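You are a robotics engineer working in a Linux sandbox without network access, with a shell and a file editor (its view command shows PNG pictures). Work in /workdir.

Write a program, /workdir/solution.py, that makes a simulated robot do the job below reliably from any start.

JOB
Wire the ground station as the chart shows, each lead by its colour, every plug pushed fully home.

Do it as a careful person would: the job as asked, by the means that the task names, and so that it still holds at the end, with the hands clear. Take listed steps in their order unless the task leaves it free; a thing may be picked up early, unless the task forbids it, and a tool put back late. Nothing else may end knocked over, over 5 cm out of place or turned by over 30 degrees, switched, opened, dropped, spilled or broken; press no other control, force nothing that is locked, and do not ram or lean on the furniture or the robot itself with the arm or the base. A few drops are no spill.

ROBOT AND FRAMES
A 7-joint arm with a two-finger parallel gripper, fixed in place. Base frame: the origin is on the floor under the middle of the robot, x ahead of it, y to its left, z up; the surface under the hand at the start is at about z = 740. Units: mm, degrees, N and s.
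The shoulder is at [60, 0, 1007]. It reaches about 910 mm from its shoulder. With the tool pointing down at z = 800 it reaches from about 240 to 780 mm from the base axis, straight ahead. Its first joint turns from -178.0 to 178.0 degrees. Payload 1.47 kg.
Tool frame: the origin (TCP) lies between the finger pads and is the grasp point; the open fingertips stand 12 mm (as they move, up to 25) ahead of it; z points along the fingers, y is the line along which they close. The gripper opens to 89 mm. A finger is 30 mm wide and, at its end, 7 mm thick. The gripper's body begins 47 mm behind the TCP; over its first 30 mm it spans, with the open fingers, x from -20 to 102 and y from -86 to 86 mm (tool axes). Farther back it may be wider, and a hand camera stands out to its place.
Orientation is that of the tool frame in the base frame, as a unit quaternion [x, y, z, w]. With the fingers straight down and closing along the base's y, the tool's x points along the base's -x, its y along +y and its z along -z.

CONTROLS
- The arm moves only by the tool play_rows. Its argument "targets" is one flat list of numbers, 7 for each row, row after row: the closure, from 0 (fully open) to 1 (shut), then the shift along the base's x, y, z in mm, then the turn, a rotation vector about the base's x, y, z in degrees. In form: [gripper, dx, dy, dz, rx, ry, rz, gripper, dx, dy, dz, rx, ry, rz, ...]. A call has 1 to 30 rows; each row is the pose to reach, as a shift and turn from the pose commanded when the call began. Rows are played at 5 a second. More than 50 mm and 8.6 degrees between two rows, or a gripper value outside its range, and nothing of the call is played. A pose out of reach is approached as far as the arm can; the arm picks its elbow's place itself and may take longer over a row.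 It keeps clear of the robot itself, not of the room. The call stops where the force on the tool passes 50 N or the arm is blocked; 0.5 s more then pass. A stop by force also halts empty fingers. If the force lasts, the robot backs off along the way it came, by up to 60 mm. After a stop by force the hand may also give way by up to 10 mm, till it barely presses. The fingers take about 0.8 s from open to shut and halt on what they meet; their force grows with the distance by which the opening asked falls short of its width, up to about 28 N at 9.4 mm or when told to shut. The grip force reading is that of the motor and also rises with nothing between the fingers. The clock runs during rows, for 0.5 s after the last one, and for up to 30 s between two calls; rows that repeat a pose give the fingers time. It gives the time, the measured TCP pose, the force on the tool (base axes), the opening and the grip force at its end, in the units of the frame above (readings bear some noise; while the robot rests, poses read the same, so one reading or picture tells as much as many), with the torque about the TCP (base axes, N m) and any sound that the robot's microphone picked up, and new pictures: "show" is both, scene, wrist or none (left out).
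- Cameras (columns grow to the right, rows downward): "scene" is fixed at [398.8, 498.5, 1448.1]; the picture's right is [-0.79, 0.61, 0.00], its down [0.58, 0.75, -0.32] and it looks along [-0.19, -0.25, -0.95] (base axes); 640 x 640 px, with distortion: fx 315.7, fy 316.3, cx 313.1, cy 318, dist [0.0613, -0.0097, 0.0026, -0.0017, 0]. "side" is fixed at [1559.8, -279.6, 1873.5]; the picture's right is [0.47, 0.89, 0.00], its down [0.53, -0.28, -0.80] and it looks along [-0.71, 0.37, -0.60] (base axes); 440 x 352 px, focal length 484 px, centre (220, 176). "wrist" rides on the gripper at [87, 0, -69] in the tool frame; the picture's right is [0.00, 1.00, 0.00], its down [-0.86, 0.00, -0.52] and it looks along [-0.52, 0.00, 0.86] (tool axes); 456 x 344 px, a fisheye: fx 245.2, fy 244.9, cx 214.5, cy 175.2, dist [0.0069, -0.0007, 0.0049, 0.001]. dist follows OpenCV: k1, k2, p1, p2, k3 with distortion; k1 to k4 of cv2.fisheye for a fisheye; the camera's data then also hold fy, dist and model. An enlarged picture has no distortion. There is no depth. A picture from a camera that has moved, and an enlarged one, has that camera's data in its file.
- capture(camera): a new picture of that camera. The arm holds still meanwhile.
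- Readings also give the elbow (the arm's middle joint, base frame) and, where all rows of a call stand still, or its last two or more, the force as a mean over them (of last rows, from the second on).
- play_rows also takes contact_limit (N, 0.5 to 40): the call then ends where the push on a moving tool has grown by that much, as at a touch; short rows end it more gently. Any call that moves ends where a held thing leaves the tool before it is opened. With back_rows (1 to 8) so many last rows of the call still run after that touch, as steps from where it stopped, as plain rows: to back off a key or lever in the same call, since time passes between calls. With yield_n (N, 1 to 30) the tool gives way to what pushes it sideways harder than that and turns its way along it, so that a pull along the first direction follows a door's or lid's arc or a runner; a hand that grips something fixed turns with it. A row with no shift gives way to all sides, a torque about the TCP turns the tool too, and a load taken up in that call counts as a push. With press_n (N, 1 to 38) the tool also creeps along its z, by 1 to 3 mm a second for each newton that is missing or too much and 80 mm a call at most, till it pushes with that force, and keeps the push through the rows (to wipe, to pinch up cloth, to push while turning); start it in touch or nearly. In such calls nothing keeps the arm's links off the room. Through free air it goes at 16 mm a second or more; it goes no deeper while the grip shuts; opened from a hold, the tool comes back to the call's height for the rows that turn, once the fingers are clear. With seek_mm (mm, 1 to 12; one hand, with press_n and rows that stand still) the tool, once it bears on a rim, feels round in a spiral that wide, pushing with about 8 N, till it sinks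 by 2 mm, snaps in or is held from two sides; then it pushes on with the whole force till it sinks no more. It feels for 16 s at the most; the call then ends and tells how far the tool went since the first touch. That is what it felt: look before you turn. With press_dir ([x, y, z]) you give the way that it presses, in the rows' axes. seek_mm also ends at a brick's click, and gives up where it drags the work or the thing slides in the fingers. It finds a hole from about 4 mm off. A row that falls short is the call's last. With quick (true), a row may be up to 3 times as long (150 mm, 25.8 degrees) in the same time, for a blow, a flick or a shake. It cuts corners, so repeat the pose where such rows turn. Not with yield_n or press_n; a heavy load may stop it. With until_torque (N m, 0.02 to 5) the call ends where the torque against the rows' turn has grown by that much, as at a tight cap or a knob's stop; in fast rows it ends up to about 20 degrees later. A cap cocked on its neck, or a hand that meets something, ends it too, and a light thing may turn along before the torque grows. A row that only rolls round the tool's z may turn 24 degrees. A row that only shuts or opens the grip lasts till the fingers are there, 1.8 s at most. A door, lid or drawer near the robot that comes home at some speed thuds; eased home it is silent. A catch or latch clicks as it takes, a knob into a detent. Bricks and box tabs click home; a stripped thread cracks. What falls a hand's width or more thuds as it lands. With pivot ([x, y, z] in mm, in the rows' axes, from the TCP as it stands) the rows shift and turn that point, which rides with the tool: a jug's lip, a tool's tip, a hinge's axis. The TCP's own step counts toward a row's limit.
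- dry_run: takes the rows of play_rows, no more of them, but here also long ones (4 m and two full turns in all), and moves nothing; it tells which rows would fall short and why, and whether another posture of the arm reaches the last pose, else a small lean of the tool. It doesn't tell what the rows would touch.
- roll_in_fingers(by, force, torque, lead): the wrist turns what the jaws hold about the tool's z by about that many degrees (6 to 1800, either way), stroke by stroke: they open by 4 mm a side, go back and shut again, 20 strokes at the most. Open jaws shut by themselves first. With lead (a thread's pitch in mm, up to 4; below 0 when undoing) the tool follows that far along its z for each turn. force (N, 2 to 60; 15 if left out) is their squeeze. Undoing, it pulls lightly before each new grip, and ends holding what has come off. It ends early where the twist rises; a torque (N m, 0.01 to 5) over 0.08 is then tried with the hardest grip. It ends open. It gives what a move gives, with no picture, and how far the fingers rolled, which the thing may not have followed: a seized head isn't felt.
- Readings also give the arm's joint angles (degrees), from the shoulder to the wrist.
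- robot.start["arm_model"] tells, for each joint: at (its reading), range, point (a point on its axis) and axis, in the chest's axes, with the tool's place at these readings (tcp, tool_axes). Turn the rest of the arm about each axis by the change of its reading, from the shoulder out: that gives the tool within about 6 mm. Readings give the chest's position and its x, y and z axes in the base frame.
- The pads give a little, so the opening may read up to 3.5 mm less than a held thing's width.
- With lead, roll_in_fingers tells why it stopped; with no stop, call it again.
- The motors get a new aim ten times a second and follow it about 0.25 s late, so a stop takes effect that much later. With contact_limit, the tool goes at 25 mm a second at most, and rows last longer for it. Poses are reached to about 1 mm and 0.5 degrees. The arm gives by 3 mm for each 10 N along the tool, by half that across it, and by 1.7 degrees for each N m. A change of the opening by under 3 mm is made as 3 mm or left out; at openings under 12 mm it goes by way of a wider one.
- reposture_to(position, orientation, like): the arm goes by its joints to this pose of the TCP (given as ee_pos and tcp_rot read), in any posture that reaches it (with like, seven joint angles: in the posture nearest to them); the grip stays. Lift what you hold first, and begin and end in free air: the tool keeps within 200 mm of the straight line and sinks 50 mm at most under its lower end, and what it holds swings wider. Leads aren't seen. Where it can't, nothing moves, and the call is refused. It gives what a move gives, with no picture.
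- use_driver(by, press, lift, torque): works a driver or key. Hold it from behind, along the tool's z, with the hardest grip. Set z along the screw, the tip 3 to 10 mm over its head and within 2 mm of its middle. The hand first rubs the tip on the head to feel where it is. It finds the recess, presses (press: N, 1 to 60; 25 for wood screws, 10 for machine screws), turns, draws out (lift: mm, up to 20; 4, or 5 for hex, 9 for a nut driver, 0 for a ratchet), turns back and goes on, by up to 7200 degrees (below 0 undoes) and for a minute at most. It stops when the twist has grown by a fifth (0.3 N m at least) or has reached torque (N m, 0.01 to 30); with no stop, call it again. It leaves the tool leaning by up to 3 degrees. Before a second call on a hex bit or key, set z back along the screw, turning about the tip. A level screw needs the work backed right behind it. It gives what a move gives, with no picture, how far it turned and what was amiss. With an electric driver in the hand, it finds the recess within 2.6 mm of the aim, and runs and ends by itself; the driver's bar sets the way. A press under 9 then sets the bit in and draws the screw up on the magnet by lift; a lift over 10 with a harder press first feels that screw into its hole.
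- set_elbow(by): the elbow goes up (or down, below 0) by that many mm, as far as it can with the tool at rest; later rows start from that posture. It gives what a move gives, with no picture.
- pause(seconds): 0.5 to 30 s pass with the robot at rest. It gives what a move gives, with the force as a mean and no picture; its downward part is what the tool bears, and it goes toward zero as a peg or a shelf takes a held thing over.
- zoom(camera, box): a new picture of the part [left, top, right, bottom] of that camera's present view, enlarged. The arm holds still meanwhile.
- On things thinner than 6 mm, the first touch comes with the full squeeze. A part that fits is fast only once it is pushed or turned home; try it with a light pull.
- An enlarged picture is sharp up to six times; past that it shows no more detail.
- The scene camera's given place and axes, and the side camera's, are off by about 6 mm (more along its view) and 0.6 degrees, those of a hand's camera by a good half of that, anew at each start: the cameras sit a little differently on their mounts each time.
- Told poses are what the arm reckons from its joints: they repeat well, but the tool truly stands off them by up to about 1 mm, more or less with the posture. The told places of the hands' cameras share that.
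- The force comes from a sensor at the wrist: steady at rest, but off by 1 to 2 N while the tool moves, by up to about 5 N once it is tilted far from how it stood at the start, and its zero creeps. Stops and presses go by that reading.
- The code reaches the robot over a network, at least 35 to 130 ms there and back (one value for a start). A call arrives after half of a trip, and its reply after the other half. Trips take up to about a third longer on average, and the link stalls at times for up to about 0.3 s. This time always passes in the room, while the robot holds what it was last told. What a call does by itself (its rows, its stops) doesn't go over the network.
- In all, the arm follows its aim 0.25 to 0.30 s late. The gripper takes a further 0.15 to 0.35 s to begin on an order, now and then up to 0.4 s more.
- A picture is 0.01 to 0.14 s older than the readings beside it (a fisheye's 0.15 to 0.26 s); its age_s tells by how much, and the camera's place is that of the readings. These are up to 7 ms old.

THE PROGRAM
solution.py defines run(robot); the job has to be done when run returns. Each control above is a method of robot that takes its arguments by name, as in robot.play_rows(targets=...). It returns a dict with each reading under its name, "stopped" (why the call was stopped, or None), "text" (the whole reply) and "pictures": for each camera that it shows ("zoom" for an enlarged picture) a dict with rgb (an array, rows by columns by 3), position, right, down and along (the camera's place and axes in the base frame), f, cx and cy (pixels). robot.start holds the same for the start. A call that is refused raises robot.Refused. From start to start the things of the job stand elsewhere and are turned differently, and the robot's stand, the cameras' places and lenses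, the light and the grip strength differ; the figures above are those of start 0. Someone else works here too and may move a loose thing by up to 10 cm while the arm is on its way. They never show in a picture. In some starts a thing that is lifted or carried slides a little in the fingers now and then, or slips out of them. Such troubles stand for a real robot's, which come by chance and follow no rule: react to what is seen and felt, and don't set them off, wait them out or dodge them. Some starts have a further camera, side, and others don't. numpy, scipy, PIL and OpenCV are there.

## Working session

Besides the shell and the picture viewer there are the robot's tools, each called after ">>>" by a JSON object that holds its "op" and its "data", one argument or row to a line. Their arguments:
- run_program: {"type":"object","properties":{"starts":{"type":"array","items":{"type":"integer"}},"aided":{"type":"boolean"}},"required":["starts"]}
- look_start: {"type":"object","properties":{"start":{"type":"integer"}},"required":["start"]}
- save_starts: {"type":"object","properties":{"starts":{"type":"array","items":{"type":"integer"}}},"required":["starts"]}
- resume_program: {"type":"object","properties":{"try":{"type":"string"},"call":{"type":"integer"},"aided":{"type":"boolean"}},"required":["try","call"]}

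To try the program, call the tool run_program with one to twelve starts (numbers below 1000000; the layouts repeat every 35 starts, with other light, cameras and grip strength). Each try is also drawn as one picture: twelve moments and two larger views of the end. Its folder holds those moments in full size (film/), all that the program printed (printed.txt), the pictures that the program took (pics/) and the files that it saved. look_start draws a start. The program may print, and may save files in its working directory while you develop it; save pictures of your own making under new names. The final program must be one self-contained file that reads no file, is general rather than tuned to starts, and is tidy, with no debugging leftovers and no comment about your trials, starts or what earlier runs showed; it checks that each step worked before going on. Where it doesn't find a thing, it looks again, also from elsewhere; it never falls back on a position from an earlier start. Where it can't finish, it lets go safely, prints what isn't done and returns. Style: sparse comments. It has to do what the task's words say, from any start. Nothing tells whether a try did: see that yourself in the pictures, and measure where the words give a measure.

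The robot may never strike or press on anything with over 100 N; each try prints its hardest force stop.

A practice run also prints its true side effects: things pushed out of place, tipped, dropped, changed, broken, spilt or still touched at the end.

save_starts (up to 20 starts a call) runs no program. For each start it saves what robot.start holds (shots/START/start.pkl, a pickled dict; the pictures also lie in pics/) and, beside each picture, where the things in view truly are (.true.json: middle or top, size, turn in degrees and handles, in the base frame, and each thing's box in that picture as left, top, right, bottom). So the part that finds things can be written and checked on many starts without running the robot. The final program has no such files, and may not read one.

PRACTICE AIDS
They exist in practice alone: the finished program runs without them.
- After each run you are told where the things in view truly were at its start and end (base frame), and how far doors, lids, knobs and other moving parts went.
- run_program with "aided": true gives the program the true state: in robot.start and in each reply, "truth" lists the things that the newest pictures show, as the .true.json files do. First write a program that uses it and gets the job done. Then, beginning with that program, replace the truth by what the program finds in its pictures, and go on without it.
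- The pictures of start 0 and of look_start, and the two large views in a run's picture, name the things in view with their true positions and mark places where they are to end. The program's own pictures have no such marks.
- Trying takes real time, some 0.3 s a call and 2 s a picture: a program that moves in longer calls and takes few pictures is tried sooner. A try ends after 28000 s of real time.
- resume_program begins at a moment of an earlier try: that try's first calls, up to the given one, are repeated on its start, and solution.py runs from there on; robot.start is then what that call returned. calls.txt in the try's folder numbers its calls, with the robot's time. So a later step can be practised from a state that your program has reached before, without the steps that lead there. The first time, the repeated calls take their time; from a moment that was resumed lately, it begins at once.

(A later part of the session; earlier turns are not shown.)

>>> {"op": "run_program", "data": {
  "starts": [300,301,302,303,304,305]
}}

```text
start 300: the program ran to its end; ended at 812 s after 525 calls; force stops 0; side effects: none; picture: runs/053_start300/film.png
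truly, at the start (base frame, mm): red lead middle [314.0, 292.0, 743.0]; red plug middle [72.0, 306.0, 746.0], turned 87.0 degrees; red plug middle [557.0, 278.0, 746.0], turned -93.0 degrees; yellow lead middle [487.0, 343.0, 743.0]; yellow plug middle [242.0, 333.0, 746.0], turned 92.0 degrees; yellow plug middle [732.0, 353.0, 746.0], turned -88.0 degrees; blue lead middle [303.0, 360.0, 743.0]; blue plug middle [60.0, 356.0, 746.0], turned 91.0 degrees; blue plug middle [545.0, 365.0, 746.0], turned -89.0 degrees; orange lead middle [425.0, 428.0, 743.0]; orange plug middle [188.0, 443.0, 746.0], turned 100.0 degrees; orange plug middle [662.0, 404.0, 746.0], turned -81.0 degrees; purple lead middle [340.0, 409.0, 744.0]; purple plug middle [96.0, 394.0, 746.0], turned 95.0 degrees; purple plug middle [582.0, 437.0, 746.0], turned -87.0 degrees
truly, at the end (base frame, mm): red lead middle [205.0, 368.0, 757.0]; red plug middle [80.0, 475.0, 780.0], turned 0.0 degrees; red plug middle [260.0, 475.0, 780.0], turned 0.0 degrees; yellow lead middle [268.0, 365.0, 757.0]; yellow plug middle [130.0, 477.0, 780.0], turned 0.0 degrees; yellow plug middle [384.0, 477.0, 780.0], turned 0.0 degrees; blue lead middle [321.0, 357.0, 759.0]; blue plug middle [212.0, 475.0, 780.0], turned 0.0 degrees; blue plug middle [432.0, 475.0, 780.0], turned 0.0 degrees; orange lead middle [422.0, 369.0, 755.0]; orange plug middle [308.0, 475.0, 780.0], turned -20.0 degrees; orange plug middle [562.0, 475.0, 780.0], turned 0.0 degrees; purple lead middle [485.0, 389.0, 761.0]; purple plug middle [480.0, 477.0, 780.0], turned -1.0 degrees; purple plug middle [612.0, 477.0, 780.0], turned 0.0 degrees
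All leads are plugged in as the chart shows.

start 301: the program ran to its end; ended at 1004 s after 657 calls; force stops 0; side effects: none; picture: runs/053_start301/film.png
truly, at the start (base frame, mm): red lead middle [79.0, 333.0, 743.0]; red plug middle [-163.0, 352.0, 746.0], turned 84.0 degrees; red plug middle [320.0, 345.0, 746.0], turned -78.0 degrees; yellow lead middle [341.0, 303.0, 743.0]; yellow plug middle [98.0, 273.0, 746.0], turned 97.0 degrees; yellow plug middle [584.0, 333.0, 746.0], turned -83.0 degrees; blue lead middle [121.0, 430.0, 743.0]; blue plug middle [-122.0, 426.0, 746.0], turned 91.0 degrees; blue plug middle [364.0, 434.0, 746.0], turned -89.0 degrees; orange lead middle [231.0, 445.0, 743.0]; orange plug middle [-12.0, 444.0, 746.0], turned 90.0 degrees; orange plug middle [473.0, 446.0, 746.0], turned -90.0 degrees; purple lead middle [246.0, 395.0, 743.0]; purple plug middle [1.0, 394.0, 746.0], turned 90.0 degrees; purple plug middle [491.0, 396.0, 746.0], turned -90.0 degrees
truly, at the end (base frame, mm): red lead middle [67.0, 353.0, 758.0]; red plug middle [-20.0, 475.0, 780.0], turned 0.0 degrees; red plug middle [160.0, 475.0, 780.0], turned 0.0 degrees; yellow lead middle [156.0, 362.0, 759.0]; yellow plug middle [30.0, 477.0, 780.0], turned 0.0 degrees; yellow plug middle [284.0, 477.0, 780.0], turned 0.0 degrees; blue lead middle [219.0, 357.0, 758.0]; blue plug middle [112.0, 475.0, 780.0], turned 0.0 degrees; blue plug middle [332.0, 475.0, 780.0], turned 0.0 degrees; orange lead middle [337.0, 363.0, 757.0]; orange plug middle [208.0, 475.0, 780.0], turned 0.0 degrees; orange plug middle [462.0, 475.0, 780.0], turned 0.0 degrees; purple lead middle [423.0, 358.0, 759.0]; purple plug middle [380.0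, 477.0, 780.0], turned 0.0 degrees; purple plug middle [512.0, 477.0, 780.0], turned 0.0 degrees
All leads are plugged in as the chart shows.

start 302: the program ran to its end; ended at 854 s after 570 calls; force stops 0; side effects: none; picture: runs/053_start302/film.png
truly, at the start (base frame, mm): red lead middle [153.0, 468.0, 744.0]; red plug middle [-81.0, 410.0, 746.0], turned 100.0 degrees; red plug middle [389.0, 499.0, 746.0], turned -100.0 degrees; yellow lead middle [400.0, 378.0, 743.0]; yellow plug middle [156.0, 358.0, 746.0], turned 95.0 degrees; yellow plug middle [644.0, 399.0, 746.0], turned -85.0 degrees; blue lead middle [184.0, 453.0, 745.0]; blue plug middle [-55.0, 491.0, 746.0], turned 89.0 degrees; blue plug middle [421.0, 403.0, 746.0], turned -99.0 degrees; orange lead middle [303.0, 446.0, 743.0]; orange plug middle [68.0, 501.0, 746.0], turned 80.0 degrees; orange plug middle [542.0, 411.0, 746.0], turned -90.0 degrees; purple lead middle [249.0, 449.0, 748.0]; purple plug middle [17.0, 414.0, 746.0], turned 77.0 degrees; purple plug middle [481.0, 467.0, 748.0], turned -109.0 degrees
truly, at the end (base frame, mm): red lead middle [159.0, 422.0, 760.0]; red plug middle [30.0, 525.0, 780.0], turned 0.0 degrees; red plug middle [210.0, 525.0, 780.0], turned 1.0 degrees; yellow lead middle [210.0, 412.0, 759.0]; yellow plug middle [80.0, 527.0, 780.0], turned 0.0 degrees; yellow plug middle [334.0, 527.0, 780.0], turned 0.0 degrees; blue lead middle [272.0, 424.0, 761.0]; blue plug middle [162.0, 525.0, 780.0], turned 1.0 degrees; blue plug middle [382.0, 525.0, 780.0], turned 0.0 degrees; orange lead middle [355.0, 427.0, 761.0]; orange plug middle [258.0, 525.0, 780.0], turned 0.0 degrees; orange plug middle [511.0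, 525.0, 780.0], turned -1.0 degrees; purple lead middle [448.0, 424.0, 758.0]; purple plug middle [430.0, 527.0, 780.0], turned 0.0 degrees; purple plug middle [562.0, 527.0, 780.0], turned 0.0 degrees
All leads are plugged in as the chart shows.

start 303: the program ran to its end; ended at 939 s after 600 calls; force stops 0; side effects: none; picture: runs/053_start303/film.png
truly, at the start (base frame, mm): red lead middle [163.0, 367.0, 743.0]; red plug middle [-76.0, 407.0, 746.0], turned 88.0 degrees; red plug middle [401.0, 324.0, 746.0], turned -100.0 degrees; yellow lead middle [318.0, 342.0, 744.0]; yellow plug middle [74.0, 323.0, 746.0], turned 95.0 degrees; yellow plug middle [562.0, 339.0, 746.0], turned -95.0 degrees; blue lead middle [141.0, 381.0, 743.0]; blue plug middle [-100.0, 354.0, 746.0], turned 93.0 degrees; blue plug middle [382.0, 389.0, 747.0], turned -97.0 degrees; orange lead middle [236.0, 380.0, 744.0]; orange plug middle [-3.0, 346.0, 746.0], turned 89.0 degrees; orange plug middle [474.0, 425.0, 746.0], turned -82.0 degrees; purple lead middle [220.0, 429.0, 743.0]; purple plug middle [-20.0, 383.0, 746.0], turned 106.0 degrees; purple plug middle [462.0, 459.0, 746.0], turned -81.0 degrees
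truly, at the end (base frame, mm): red lead middle [122.0, 403.0, 758.0]; red plug middle [30.0, 525.0, 780.0], turned 0.0 degrees; red plug middle [210.0, 525.0, 780.0], turned 0.0 degrees; yellow lead middle [208.0, 412.0, 758.0]; yellow plug middle [80.0, 527.0, 780.0], turned 0.0 degrees; yellow plug middle [334.0, 527.0, 780.0], turned 0.0 degrees; blue lead middle [272.0, 407.0, 759.0]; blue plug middle [162.0, 525.0, 780.0], turned 108.0 degrees; blue plug middle [382.0, 525.0, 780.0], turned -97.0 degrees; orange lead middle [400.0, 417.0, 756.0]; orange plug middle [258.0, 525.0, 780.0], turned 0.0 degrees; orange plug middle [512.0, 525.0, 780.0], turned 0.0 degrees; purple lead middle [442.0, 428.0, 759.0]; purple plug middle [430.0, 527.0, 780.0], turned -1.0 degrees; purple plug middle [562.0, 527.0, 780.0], turned 0.0 degrees
All leads are plugged in as the chart shows.

start 304: the program ran to its end; ended at 1053 s after 628 calls; force stops 0; side effects: none; picture: runs/053_start304/film.png
truly, at the start (base frame, mm): red lead middle [293.0, -236.0, 744.0]; red plug middle [321.0, 3.0, 746.0], turned 0.0 degrees; red plug middle [237.0, -472.0, 746.0], turned 169.0 degrees; yellow lead middle [258.0, -393.0, 743.0]; yellow plug middle [267.0, -148.0, 748.0], turned -1.0 degrees; yellow plug middle [247.0, -638.0, 746.0], turned 178.0 degrees; blue lead middle [290.0, -269.0, 744.0]; blue plug middle [253.0, -32.0, 746.0], turned 2.0 degrees; blue plug middle [304.0, -507.0, 746.0], turned 173.0 degrees; orange lead middle [353.0, -466.0, 743.0]; orange plug middle [348.0, -224.0, 746.0], turned 1.0 degrees; orange plug middle [358.0, -709.0, 746.0], turned -179.0 degrees; purple lead middle [374.0, -308.0, 743.0]; purple plug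 middle [350.0, -64.0, 746.0], turned 6.0 degrees; purple plug middle [397.0, -552.0, 746.0], turned -175.0 degrees
truly, at the end (base frame, mm): red lead middle [307.0, -186.0, 757.0]; red plug middle [425.0, -80.0, 780.0], turned -90.0 degrees; red plug middle [425.0, -260.0, 780.0], turned -90.0 degrees; yellow lead middle [322.0, -283.0, 760.0]; yellow plug middle [427.0, -130.0, 780.0], turned -90.0 degrees; yellow plug middle [427.0, -384.0, 780.0], turned -89.0 degrees; blue lead middle [311.0, -301.0, 759.0]; blue plug middle [425.0, -212.0, 780.0], turned -90.0 degrees; blue plug middle [425.0, -432.0, 780.0], turned -90.0 degrees; orange lead middle [319.0, -450.0, 756.0]; orange plug middle [425.0, -308.0, 780.0], turned -90.0 degrees; orange plug middle [425.0, -562.0, 780.0], turned -90.0 degrees; purple lead middle [329.0, -498.0, 759.0]; purple plug middle [427.0, -480.0, 780.0], turned -91.0 degrees; purple plug middle [427.0, -612.0, 780.0], turned -90.0 degrees
All leads are plugged in as the chart shows.

start 305: the program ran to its end; ended at 1052 s after 684 calls; force stops 0; side effects: none; picture: runs/053_start305/film.png
truly, at the start (base frame, mm): red lead middle [304.0, -215.0, 743.0]; red plug middle [326.0, 26.0, 746.0], turned -10.0 degrees; red plug middle [285.0, -457.0, 746.0], turned 175.0 degrees; yellow lead middle [270.0, -458.0, 743.0]; yellow plug middle [282.0, -213.0, 746.0], turned -3.0 degrees; yellow plug middle [258.0, -702.0, 746.0], turned 177.0 degrees; blue lead middle [315.0, -308.0, 743.0]; blue plug middle [327.0, -65.0, 746.0], turned -5.0 degrees; blue plug middle [300.0, -550.0, 746.0], turned 174.0 degrees; orange lead middle [341.0, -406.0, 743.0]; orange plug middle [381.0, -166.0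, 746.0], turned -10.0 degrees; orange plug middle [296.0, -644.0, 746.0], turned 163.0 degrees; purple lead middle [404.0, -213.0, 743.0]; purple plug middle [418.0, 32.0, 746.0], turned -3.0 degrees; purple plug middle [390.0, -457.0, 746.0], turned 177.0 degrees
truly, at the end (base frame, mm): red lead middle [303.0, -168.0, 759.0]; red plug middle [425.0, -80.0, 780.0], turned -90.0 degrees; red plug middle [425.0, -260.0, 780.0], turned -89.0 degrees; yellow lead middle [315.0, -260.0, 757.0]; yellow plug middle [427.0, -130.0, 780.0], turned -90.0 degrees; yellow plug middle [427.0, -384.0, 780.0], turned -90.0 degrees; blue lead middle [312.0, -312.0, 757.0]; blue plug middle [425.0, -212.0, 780.0], turned -91.0 degrees; blue plug middle [425.0, -432.0, 780.0], turned -89.0 degrees; orange lead middle [320.0, -449.0, 758.0]; orange plug middle [424.0, -309.0, 780.0], turned -89.0 degrees; orange plug middle [425.0, -562.0, 780.0], turned -90.0 degrees; purple lead middle [346.0, -467.0, 767.0]; purple plug middle [427.0, -480.0, 780.0], turned -90.0 degrees; purple plug middle [427.0, -612.0, 780.0], turned -90.0 degrees
All leads are plugged in as the chart shows.
```

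```bash
cd /workdir && md5sum solution.py tmp/final_053.py && wc -l solution.py && ls
```

```text
4c32aa3d5762482b521b52f77aaf44ab  solution.py
4c32aa3d5762482b521b52f77aaf44ab  tmp/final_053.py
1833 solution.py
__pycache__
base.py
build.sh
cam.py
coarse.py
debug.py
ed.py
exp1.py
exp2.py
exp3.py
exp4.py
exp5.py
exp6.py
exp7.py
exp8.py
exp_model66.py
final.py
kin.py
kin2.py
kq.py
layouts.py
lib.py
mont.py
ortho.py
pics
pv.py
rs.py
runs
shots
showlog.py
sl.sh
solution.py
src
start0
t.py
tmp
```

>>> {"op": "run_program", "data": {
  "starts": [306,307,308,309,310,311]
}}

```text
start 306: the program ran to its end; ended at 887 s after 581 calls; force stops 0; side effects: none; picture: runs/054_start306/film.png
truly, at the start (base frame, mm): red lead middle [258.0, -232.0, 743.0]; red plug middle [289.0, 8.0, 746.0], turned -8.0 degrees; red plug middle [240.0, -474.0, 746.0], turned 174.0 degrees; yellow lead middle [279.0, -408.0, 743.0]; yellow plug middle [279.0, -163.0, 746.0], turned 0.0 degrees; yellow plug middle [280.0, -653.0, 746.0], turned -180.0 degrees; blue lead middle [337.0, -223.0, 743.0]; blue plug middle [359.0, 19.0, 746.0], turned -5.0 degrees; blue plug middle [314.0, -464.0, 746.0], turned 175.0 degrees; orange lead middle [370.0, -472.0, 743.0]; orange plug middle [384.0, -231.0, 746.0], turned -12.0 degrees; orange plug middle [388.0, -713.0, 746.0], turned -174.0 degrees; purple lead middle [397.0, -223.0, 743.0]; purple plug middle [405.0, 22.0, 746.0], turned -2.0 degrees; purple plug middle [390.0, -468.0, 746.0], turned 178.0 degrees
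truly, at the end (base frame, mm): red lead middle [303.0, -170.0, 759.0]; red plug middle [425.0, -80.0, 780.0], turned -90.0 degrees; red plug middle [425.0, -260.0, 780.0], turned -90.0 degrees; yellow lead middle [316.0, -271.0, 757.0]; yellow plug middle [427.0, -130.0, 780.0], turned -90.0 degrees; yellow plug middle [427.0, -384.0, 780.0], turned -90.0 degrees; blue lead middle [307.0, -320.0, 758.0]; blue plug middle [425.0, -212.0, 780.0], turned -90.0 degrees; blue plug middle [425.0, -432.0, 780.0], turned -90.0 degrees; orange lead middle [315.0, -442.0, 757.0]; orange plug middle [425.0, -308.0, 780.0], turned -89.0 degrees; orange plug middle [424.0, -562.0, 780.0], turned -90.0 degrees; purple lead middle [334.0, -491.0, 759.0]; purple plug middle [427.0, -480.0, 780.0], turned -91.0 degrees; purple plug middle [427.0, -612.0, 780.0], turned -90.0 degrees
All leads are plugged in as the chart shows.

start 307: the program ran to its end; ended at 1162 s after 752 calls; force stops 0; side effects: none; picture: runs/054_start307/film.png
truly, at the start (base frame, mm): red lead middle [175.0, 379.0, 743.0]; red plug middle [-68.0, 373.0, 746.0], turned 92.0 degrees; red plug middle [418.0, 385.0, 746.0], turned -89.0 degrees; yellow lead middle [324.0, 428.0, 743.0]; yellow plug middle [80.0, 408.0, 746.0], turned 95.0 degrees; yellow plug middle [568.0, 447.0, 746.0], turned -86.0 degrees; blue lead middle [316.0, 543.0, 743.0]; blue plug middle [73.0, 553.0, 746.0], turned 88.0 degrees; blue plug middle [558.0, 534.0, 746.0], turned -92.0 degrees; orange lead middle [228.0, 565.0, 743.0]; orange plug middle [-15.0, 567.0, 746.0], turned 90.0 degrees; orange plug middle [471.0, 563.0, 746.0], turned -90.0 degrees; purple lead middle [145.0, 533.0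, 743.0]; purple plug middle [-99.0, 557.0, 746.0], turned 85.0 degrees; purple plug middle [389.0, 510.0, 746.0], turned -96.0 degrees
truly, at the end (base frame, mm): red lead middle [82.0, 456.0, 756.0]; red plug middle [-20.0, 575.0, 780.0], turned 0.0 degrees; red plug middle [160.0, 575.0, 780.0], turned 0.0 degrees; yellow lead middle [158.0, 462.0, 760.0]; yellow plug middle [30.0, 577.0, 780.0], turned 0.0 degrees; yellow plug middle [284.0, 577.0, 780.0], turned 0.0 degrees; blue lead middle [283.0, 504.0, 767.0]; blue plug middle [112.0, 575.0, 780.0], turned 1.0 degrees; blue plug middle [332.0, 575.0, 780.0], turned 1.0 degrees; orange lead middle [311.0, 469.0, 756.0]; orange plug middle [208.0, 574.0, 780.0], turned 0.0 degrees; orange plug middle [461.0, 575.0, 780.0], turned -1.0 degrees; purple lead middle [391.0, 478.0, 762.0]; purple plug middle [380.0, 577.0, 780.0], turned 0.0 degrees; purple plug middle [511.0, 577.0, 780.0], turned -1.0 degrees
All leads are plugged in as the chart shows.

start 308: the program ran to its end; ended at 1072 s after 653 calls; force stops 0; side effects: none; picture: runs/054_start308/film.png
truly, at the start (base frame, mm): red lead middle [136.0, 324.0, 743.0]; red plug middle [-107.0, 320.0, 746.0], turned 92.0 degrees; red plug middle [378.0, 316.0, 746.0], turned -95.0 degrees; yellow lead middle [263.0, 342.0, 743.0]; yellow plug middle [19.0, 357.0, 746.0], turned 87.0 degrees; yellow plug middle [508.0, 327.0, 746.0], turned -94.0 degrees; blue lead middle [163.0, 389.0, 743.0]; blue plug middle [-80.0, 394.0, 746.0], turned 89.0 degrees; blue plug middle [406.0, 385.0, 746.0], turned -91.0 degrees; orange lead middle [320.0, 466.0, 743.0]; orange plug middle [79.0, 500.0, 746.0], turned 82.0 degrees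; orange plug middle [560.0, 432.0, 746.0], turned -98.0 degrees; purple lead middle [130.0, 512.0, 743.0]; purple plug middle [-114.0, 533.0, 746.0], turned 85.0 degrees; purple plug middle [374.0, 491.0, 746.0], turned -95.0 degrees
truly, at the end (base frame, mm): red lead middle [93.0, 411.0, 757.0]; red plug middle [-20.0, 525.0, 780.0], turned 0.0 degrees; red plug middle [160.0, 525.0, 780.0], turned 1.0 degrees; yellow lead middle [159.0, 413.0, 757.0]; yellow plug middle [30.0, 527.0, 780.0], turned 0.0 degrees; yellow plug middle [284.0, 527.0, 780.0], turned 0.0 degrees; blue lead middle [220.0, 407.0, 758.0]; blue plug middle [112.0, 525.0, 780.0], turned 0.0 degrees; blue plug middle [332.0, 525.0, 780.0], turned 0.0 degrees; orange lead middle [311.0, 425.0, 756.0]; orange plug middle [208.0, 525.0, 780.0], turned -1.0 degrees; orange plug middle [462.0, 525.0, 780.0], turned 82.0 degrees; purple lead middle [445.0, 401.0, 758.0]; purple plug middle [380.0, 527.0, 780.0], turned 0.0 degrees; purple plug middle [512.0, 527.0, 780.0], turned 0.0 degrees
All leads are plugged in as the chart shows.

start 309: the program ran to its end; ended at 849 s after 570 calls; force stops 0; side effects: none; picture: runs/054_start309/film.png
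truly, at the start (base frame, mm): red lead middle [308.0, 297.0, 743.0]; red plug middle [66.0, 315.0, 746.0], turned 86.0 degrees; red plug middle [550.0, 279.0, 746.0], turned -94.0 degrees; yellow lead middle [542.0, 354.0, 743.0]; yellow plug middle [301.0, 311.0, 746.0], turned 100.0 degrees; yellow plug middle [782.0, 398.0, 746.0], turned -81.0 degrees; blue lead middle [278.0, 422.0, 743.0]; blue plug middle [36.0, 399.0, 746.0], turned 94.0 degrees; blue plug middle [519.0, 450.0, 746.0], turned -85.0 degrees; orange lead middle [430.0, 417.0, 744.0]; orange plug middle [194.0, 367.0, 746.0], turned 98.0 degrees; orange plug middle [669.0, 450.0, 746.0], turned -80.0 degrees; purple lead middle [401.0, 375.0, 744.0]; purple plug middle [161.0, 419.0, 747.0], turned 85.0 degrees; purple plug middle [643.0, 338.0, 747.0], turned -97.0 degrees
truly, at the end (base frame, mm): red lead middle [219.0, 353.0, 758.0]; red plug middle [130.0, 475.0, 780.0], turned 0.0 degrees; red plug middle [310.0, 475.0, 780.0], turned 1.0 degrees; yellow lead middle [324.0, 369.0, 758.0]; yellow plug middle [180.0, 477.0, 780.0], turned 0.0 degrees; yellow plug middle [434.0, 477.0, 780.0], turned 0.0 degrees; blue lead middle [346.0, 368.0, 754.0]; blue plug middle [262.0, 475.0, 780.0], turned 0.0 degrees; blue plug middle [482.0, 475.0, 780.0], turned 0.0 degrees; orange lead middle [487.0, 364.0, 756.0]; orange plug middle [358.0, 475.0, 780.0], turned 0.0 degrees; orange plug middle [612.0, 475.0, 780.0], turned 0.0 degrees; purple lead middle [580.0, 352.0, 758.0]; purple plug middle [530.0, 477.0, 780.0], turned 0.0 degrees; purple plug middle [662.0, 477.0, 780.0], turned 0.0 degrees
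All leads are plugged in as the chart shows.

start 310: the program ran to its end; ended at 1104 s after 701 calls; force stops 0; side effects: none; picture: runs/054_start310/film.png
truly, at the start (base frame, mm): red lead middle [245.0, 346.0, 743.0]; red plug middle [3.0, 355.0, 746.0], turned 88.0 degrees; red plug middle [488.0, 346.0, 746.0], turned -87.0 degrees; yellow lead middle [347.0, 326.0, 743.0]; yellow plug middle [102.0, 321.0, 746.0], turned 91.0 degrees; yellow plug middle [591.0, 332.0, 746.0], turned -88.0 degrees; blue lead middle [247.0, 393.0, 743.0]; blue plug middle [4.0, 386.0, 746.0], turned 92.0 degrees; blue plug middle [490.0, 400.0, 746.0], turned -88.0 degrees; orange lead middle [349.0, 474.0, 743.0]; orange plug middle [106.0, 478.0, 746.0], turned 89.0 degrees; orange plug middle [592.0, 471.0, 746.0], turned -89.0 degrees; purple lead middle [249.0, 486.0, 743.0]; purple plug middle [4.0, 492.0, 746.0], turned 89.0 degrees; purple plug middle [494.0, 480.0, 746.0], turned -91.0 degrees
truly, at the end (base frame, mm): red lead middle [194.0, 464.0, 770.0]; red plug middle [30.0, 525.0, 780.0], turned 2.0 degrees; red plug middle [211.0, 524.0, 780.0], turned 3.0 degrees; yellow lead middle [209.0, 412.0, 759.0]; yellow plug middle [80.0, 527.0, 780.0], turned 0.0 degrees; yellow plug middle [334.0, 527.0, 780.0], turned 0.0 degrees; blue lead middle [273.0, 407.0, 758.0]; blue plug middle [162.0, 525.0, 780.0], turned 0.0 degrees; blue plug middle [382.0, 525.0, 779.0], turned -1.0 degrees; orange lead middle [381.0, 437.0, 758.0]; orange plug middle [258.0, 525.0, 780.0], turned 0.0 degrees; orange plug middle [512.0, 525.0, 780.0], turned 47.0 degrees; purple lead middle [422.0, 459.0, 765.0]; purple plug middle [429.0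, 527.0, 780.0], turned -1.0 degrees; purple plug middle [562.0, 527.0, 780.0], turned 0.0 degrees
All leads are plugged in as the chart shows.

start 311: the program ran to its end; ended at 1037 s after 693 calls; force stops 0; side effects: none; picture: runs/054_start311/film.png
truly, at the start (base frame, mm): red lead middle [293.0, -265.0, 743.0]; red plug middle [266.0, -24.0, 746.0], turned 6.0 degrees; red plug middle [316.0, -507.0, 746.0], turned -174.0 degrees; yellow lead middle [259.0, -480.0, 743.0]; yellow plug middle [281.0, -236.0, 747.0], turned -10.0 degrees; yellow plug middle [249.0, -725.0, 746.0], turned 177.0 degrees; blue lead middle [276.0, -369.0, 743.0]; blue plug middle [257.0, -127.0, 746.0], turned 4.0 degrees; blue plug middle [294.0, -611.0, 746.0], turned -176.0 degrees; orange lead middle [411.0, -508.0, 743.0]; orange plug middle [408.0, -265.0, 746.0], turned 0.0 degrees; orange plug middle [415.0, -751.0, 746.0], turned -179.0 degrees; purple lead middle [397.0, -321.0, 743.0]; purple plug middle [405.0, -76.0, 746.0], turned -2.0 degrees; purple plug middle [391.0, -566.0, 746.0], turned 178.0 degrees
truly, at the end (base frame, mm): red lead middle [303.0, -221.0, 758.0]; red plug middle [425.0, -130.0, 780.0], turned -90.0 degrees; red plug middle [425.0, -310.0, 780.0], turned -90.0 degrees; yellow lead middle [326.0, -337.0, 759.0]; yellow plug middle [427.0, -180.0, 780.0], turned -90.0 degrees; yellow plug middle [427.0, -434.0, 780.0], turned -90.0 degrees; blue lead middle [307.0, -373.0, 758.0]; blue plug middle [424.0, -262.0, 779.0], turned -90.0 degrees; blue plug middle [425.0, -482.0, 780.0], turned -90.0 degrees; orange lead middle [313.0, -481.0, 756.0]; orange plug middle [425.0, -358.0, 780.0], turned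 -90.0 degrees; orange plug middle [425.0, -612.0, 780.0], turned -90.0 degrees; purple lead middle [326.0, -540.0, 762.0]; purple plug middle [427.0, -530.0, 780.0], turned -90.0 degrees; purple plug middle [427.0, -662.0, 780.0], turned -90.0 degrees
All leads are plugged in as the chart shows.
```

View /workdir/runs/054_start310/film.png

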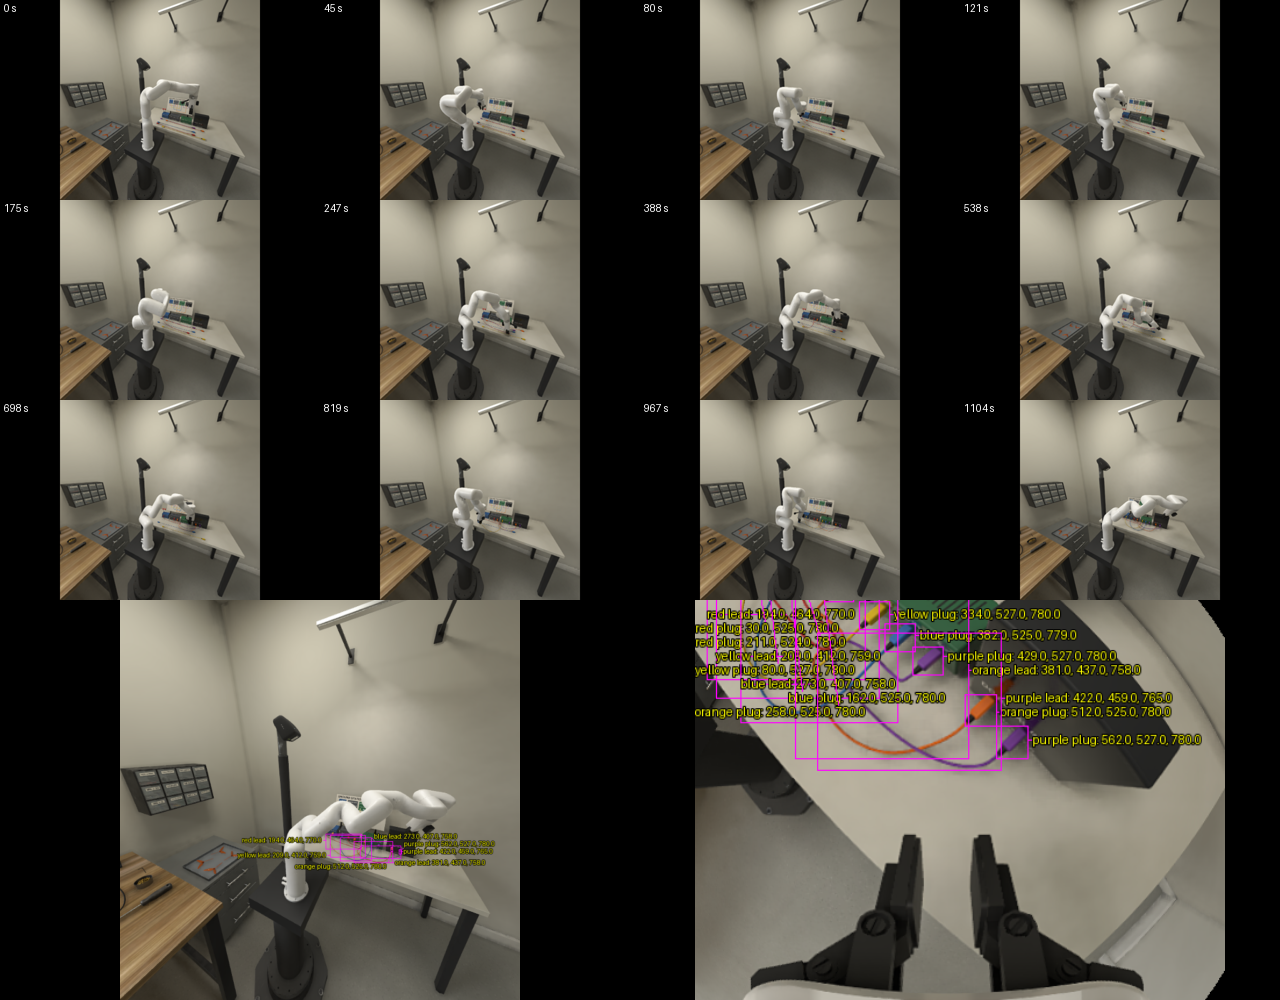

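```bash
cd /workdir && ls runs/054_start310/ && ls runs/054_start310/pics | tail -30 && tail -45 runs/054_start310/calls.txt | cut -c1-160
```

```text
calls.txt
film
film.png
pics
printed.txt
solution.py
710_zoom.json
710_zoom.png
711_zoom.json
711_zoom.png
712_zoom.json
712_zoom.png
715_zoom.json
715_zoom.png
716_zoom.json
716_zoom.png
742_zoom.json
742_zoom.png
743_zoom.json
743_zoom.png
746_zoom.json
746_zoom.png
747_zoom.json
747_zoom.png
748_zoom.json
748_zoom.png
751_zoom.json
751_zoom.png
752_zoom.json
752_zoom.png
753_zoom.json
753_zoom.png
756_zoom.json
756_zoom.png
757_zoom.json
757_zoom.png
657 1039.1 s reposture_to
658 1040.2 s pause
659 1040.4 s zoom
660 1040.5 s zoom
661 1042.7 s play_rows
662 1044.6 s reposture_to
663 1045.7 s pause
664 1048.2 s play_rows
665 1050.7 s play_rows
666 1053.4 s play_rows
667 1054.9 s play_rows
668 1056.3 s play_rows
669 1057.8 s play_rows
670 1059.3 s play_rows
671 1060.8 s play_rows
672 1062.2 s play_rows
673 1063.7 s play_rows
674 1065.2 s play_rows
675 1066.7 s play_rows
676 1068.2 s play_rows
677 1069.6 s play_rows
678 1071.1 s play_rows
679 1073.4 s play_rows
680 1074.9 s play_rows
681 1075.9 s play_rows
682 1083.3 s play_rows
683 1085.5 s reposture_to
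684 1086.6 s pause
685 1086.7 s zoom
686 1086.9 s zoom
687 1089.5 s reposture_to
688 1090.6 s pause
689 1090.7 s zoom
690 1090.8 s zoom
691 1091.0 s zoom
692 1093.0 s reposture_to
693 1094.1 s pause
694 1094.2 s zoom
695 1094.4 s zoom
696 1094.6 s zoom
697 1097.3 s reposture_to
698 1098.4 s pause
699 1098.5 s zoom
700 1098.7 s zoom
701 1104.4 s play_rows
```

```bash
cd /workdir && ls runs/054_start310/pics | grep png | tail -24 && python3 - <<'E'
import glob,cv2,numpy as np
fs=sorted(glob.glob('runs/054_start310/pics/*_zoom.png'))[-10:]
ims=[cv2.resize(cv2.imread(f),(320,240)) for f in fs]
for im,f in zip(ims,fs): cv2.putText(im,f.split('/')[-1][:3],(5,20),0,0.6,(0,0,255),2)
while len(ims)%4: ims.append(np.zeros_like(ims[0]))
cv2.imwrite('tmp/m310.png',np.vstack([np.hstack(ims[i:i+4]) for i in range(0,len(ims),4)]))
E
grep -n "def " src/*.py | grep -i -E "inspect|check|home|gap" 
```

```text
659_zoom.png
663_zoom.png
671_zoom.png
678_zoom.png
701_zoom.png
702_zoom.png
705_zoom.png
706_zoom.png
707_zoom.png
710_zoom.png
711_zoom.png
712_zoom.png
715_zoom.png
716_zoom.png
742_zoom.png
743_zoom.png
746_zoom.png
747_zoom.png
748_zoom.png
751_zoom.png
752_zoom.png
753_zoom.png
756_zoom.png
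757_zoom.png
src/30_arm.py:41:    def gaps(self, q):
src/70_job.py:104:    def inspect(self, sockets):
src/70_job.py:123:    def all_home(self):
src/70_job.py:233:    def close_on(self, grasp, gap, widths):
src/70_job.py:420:    def push_home(self, socket, held):
```

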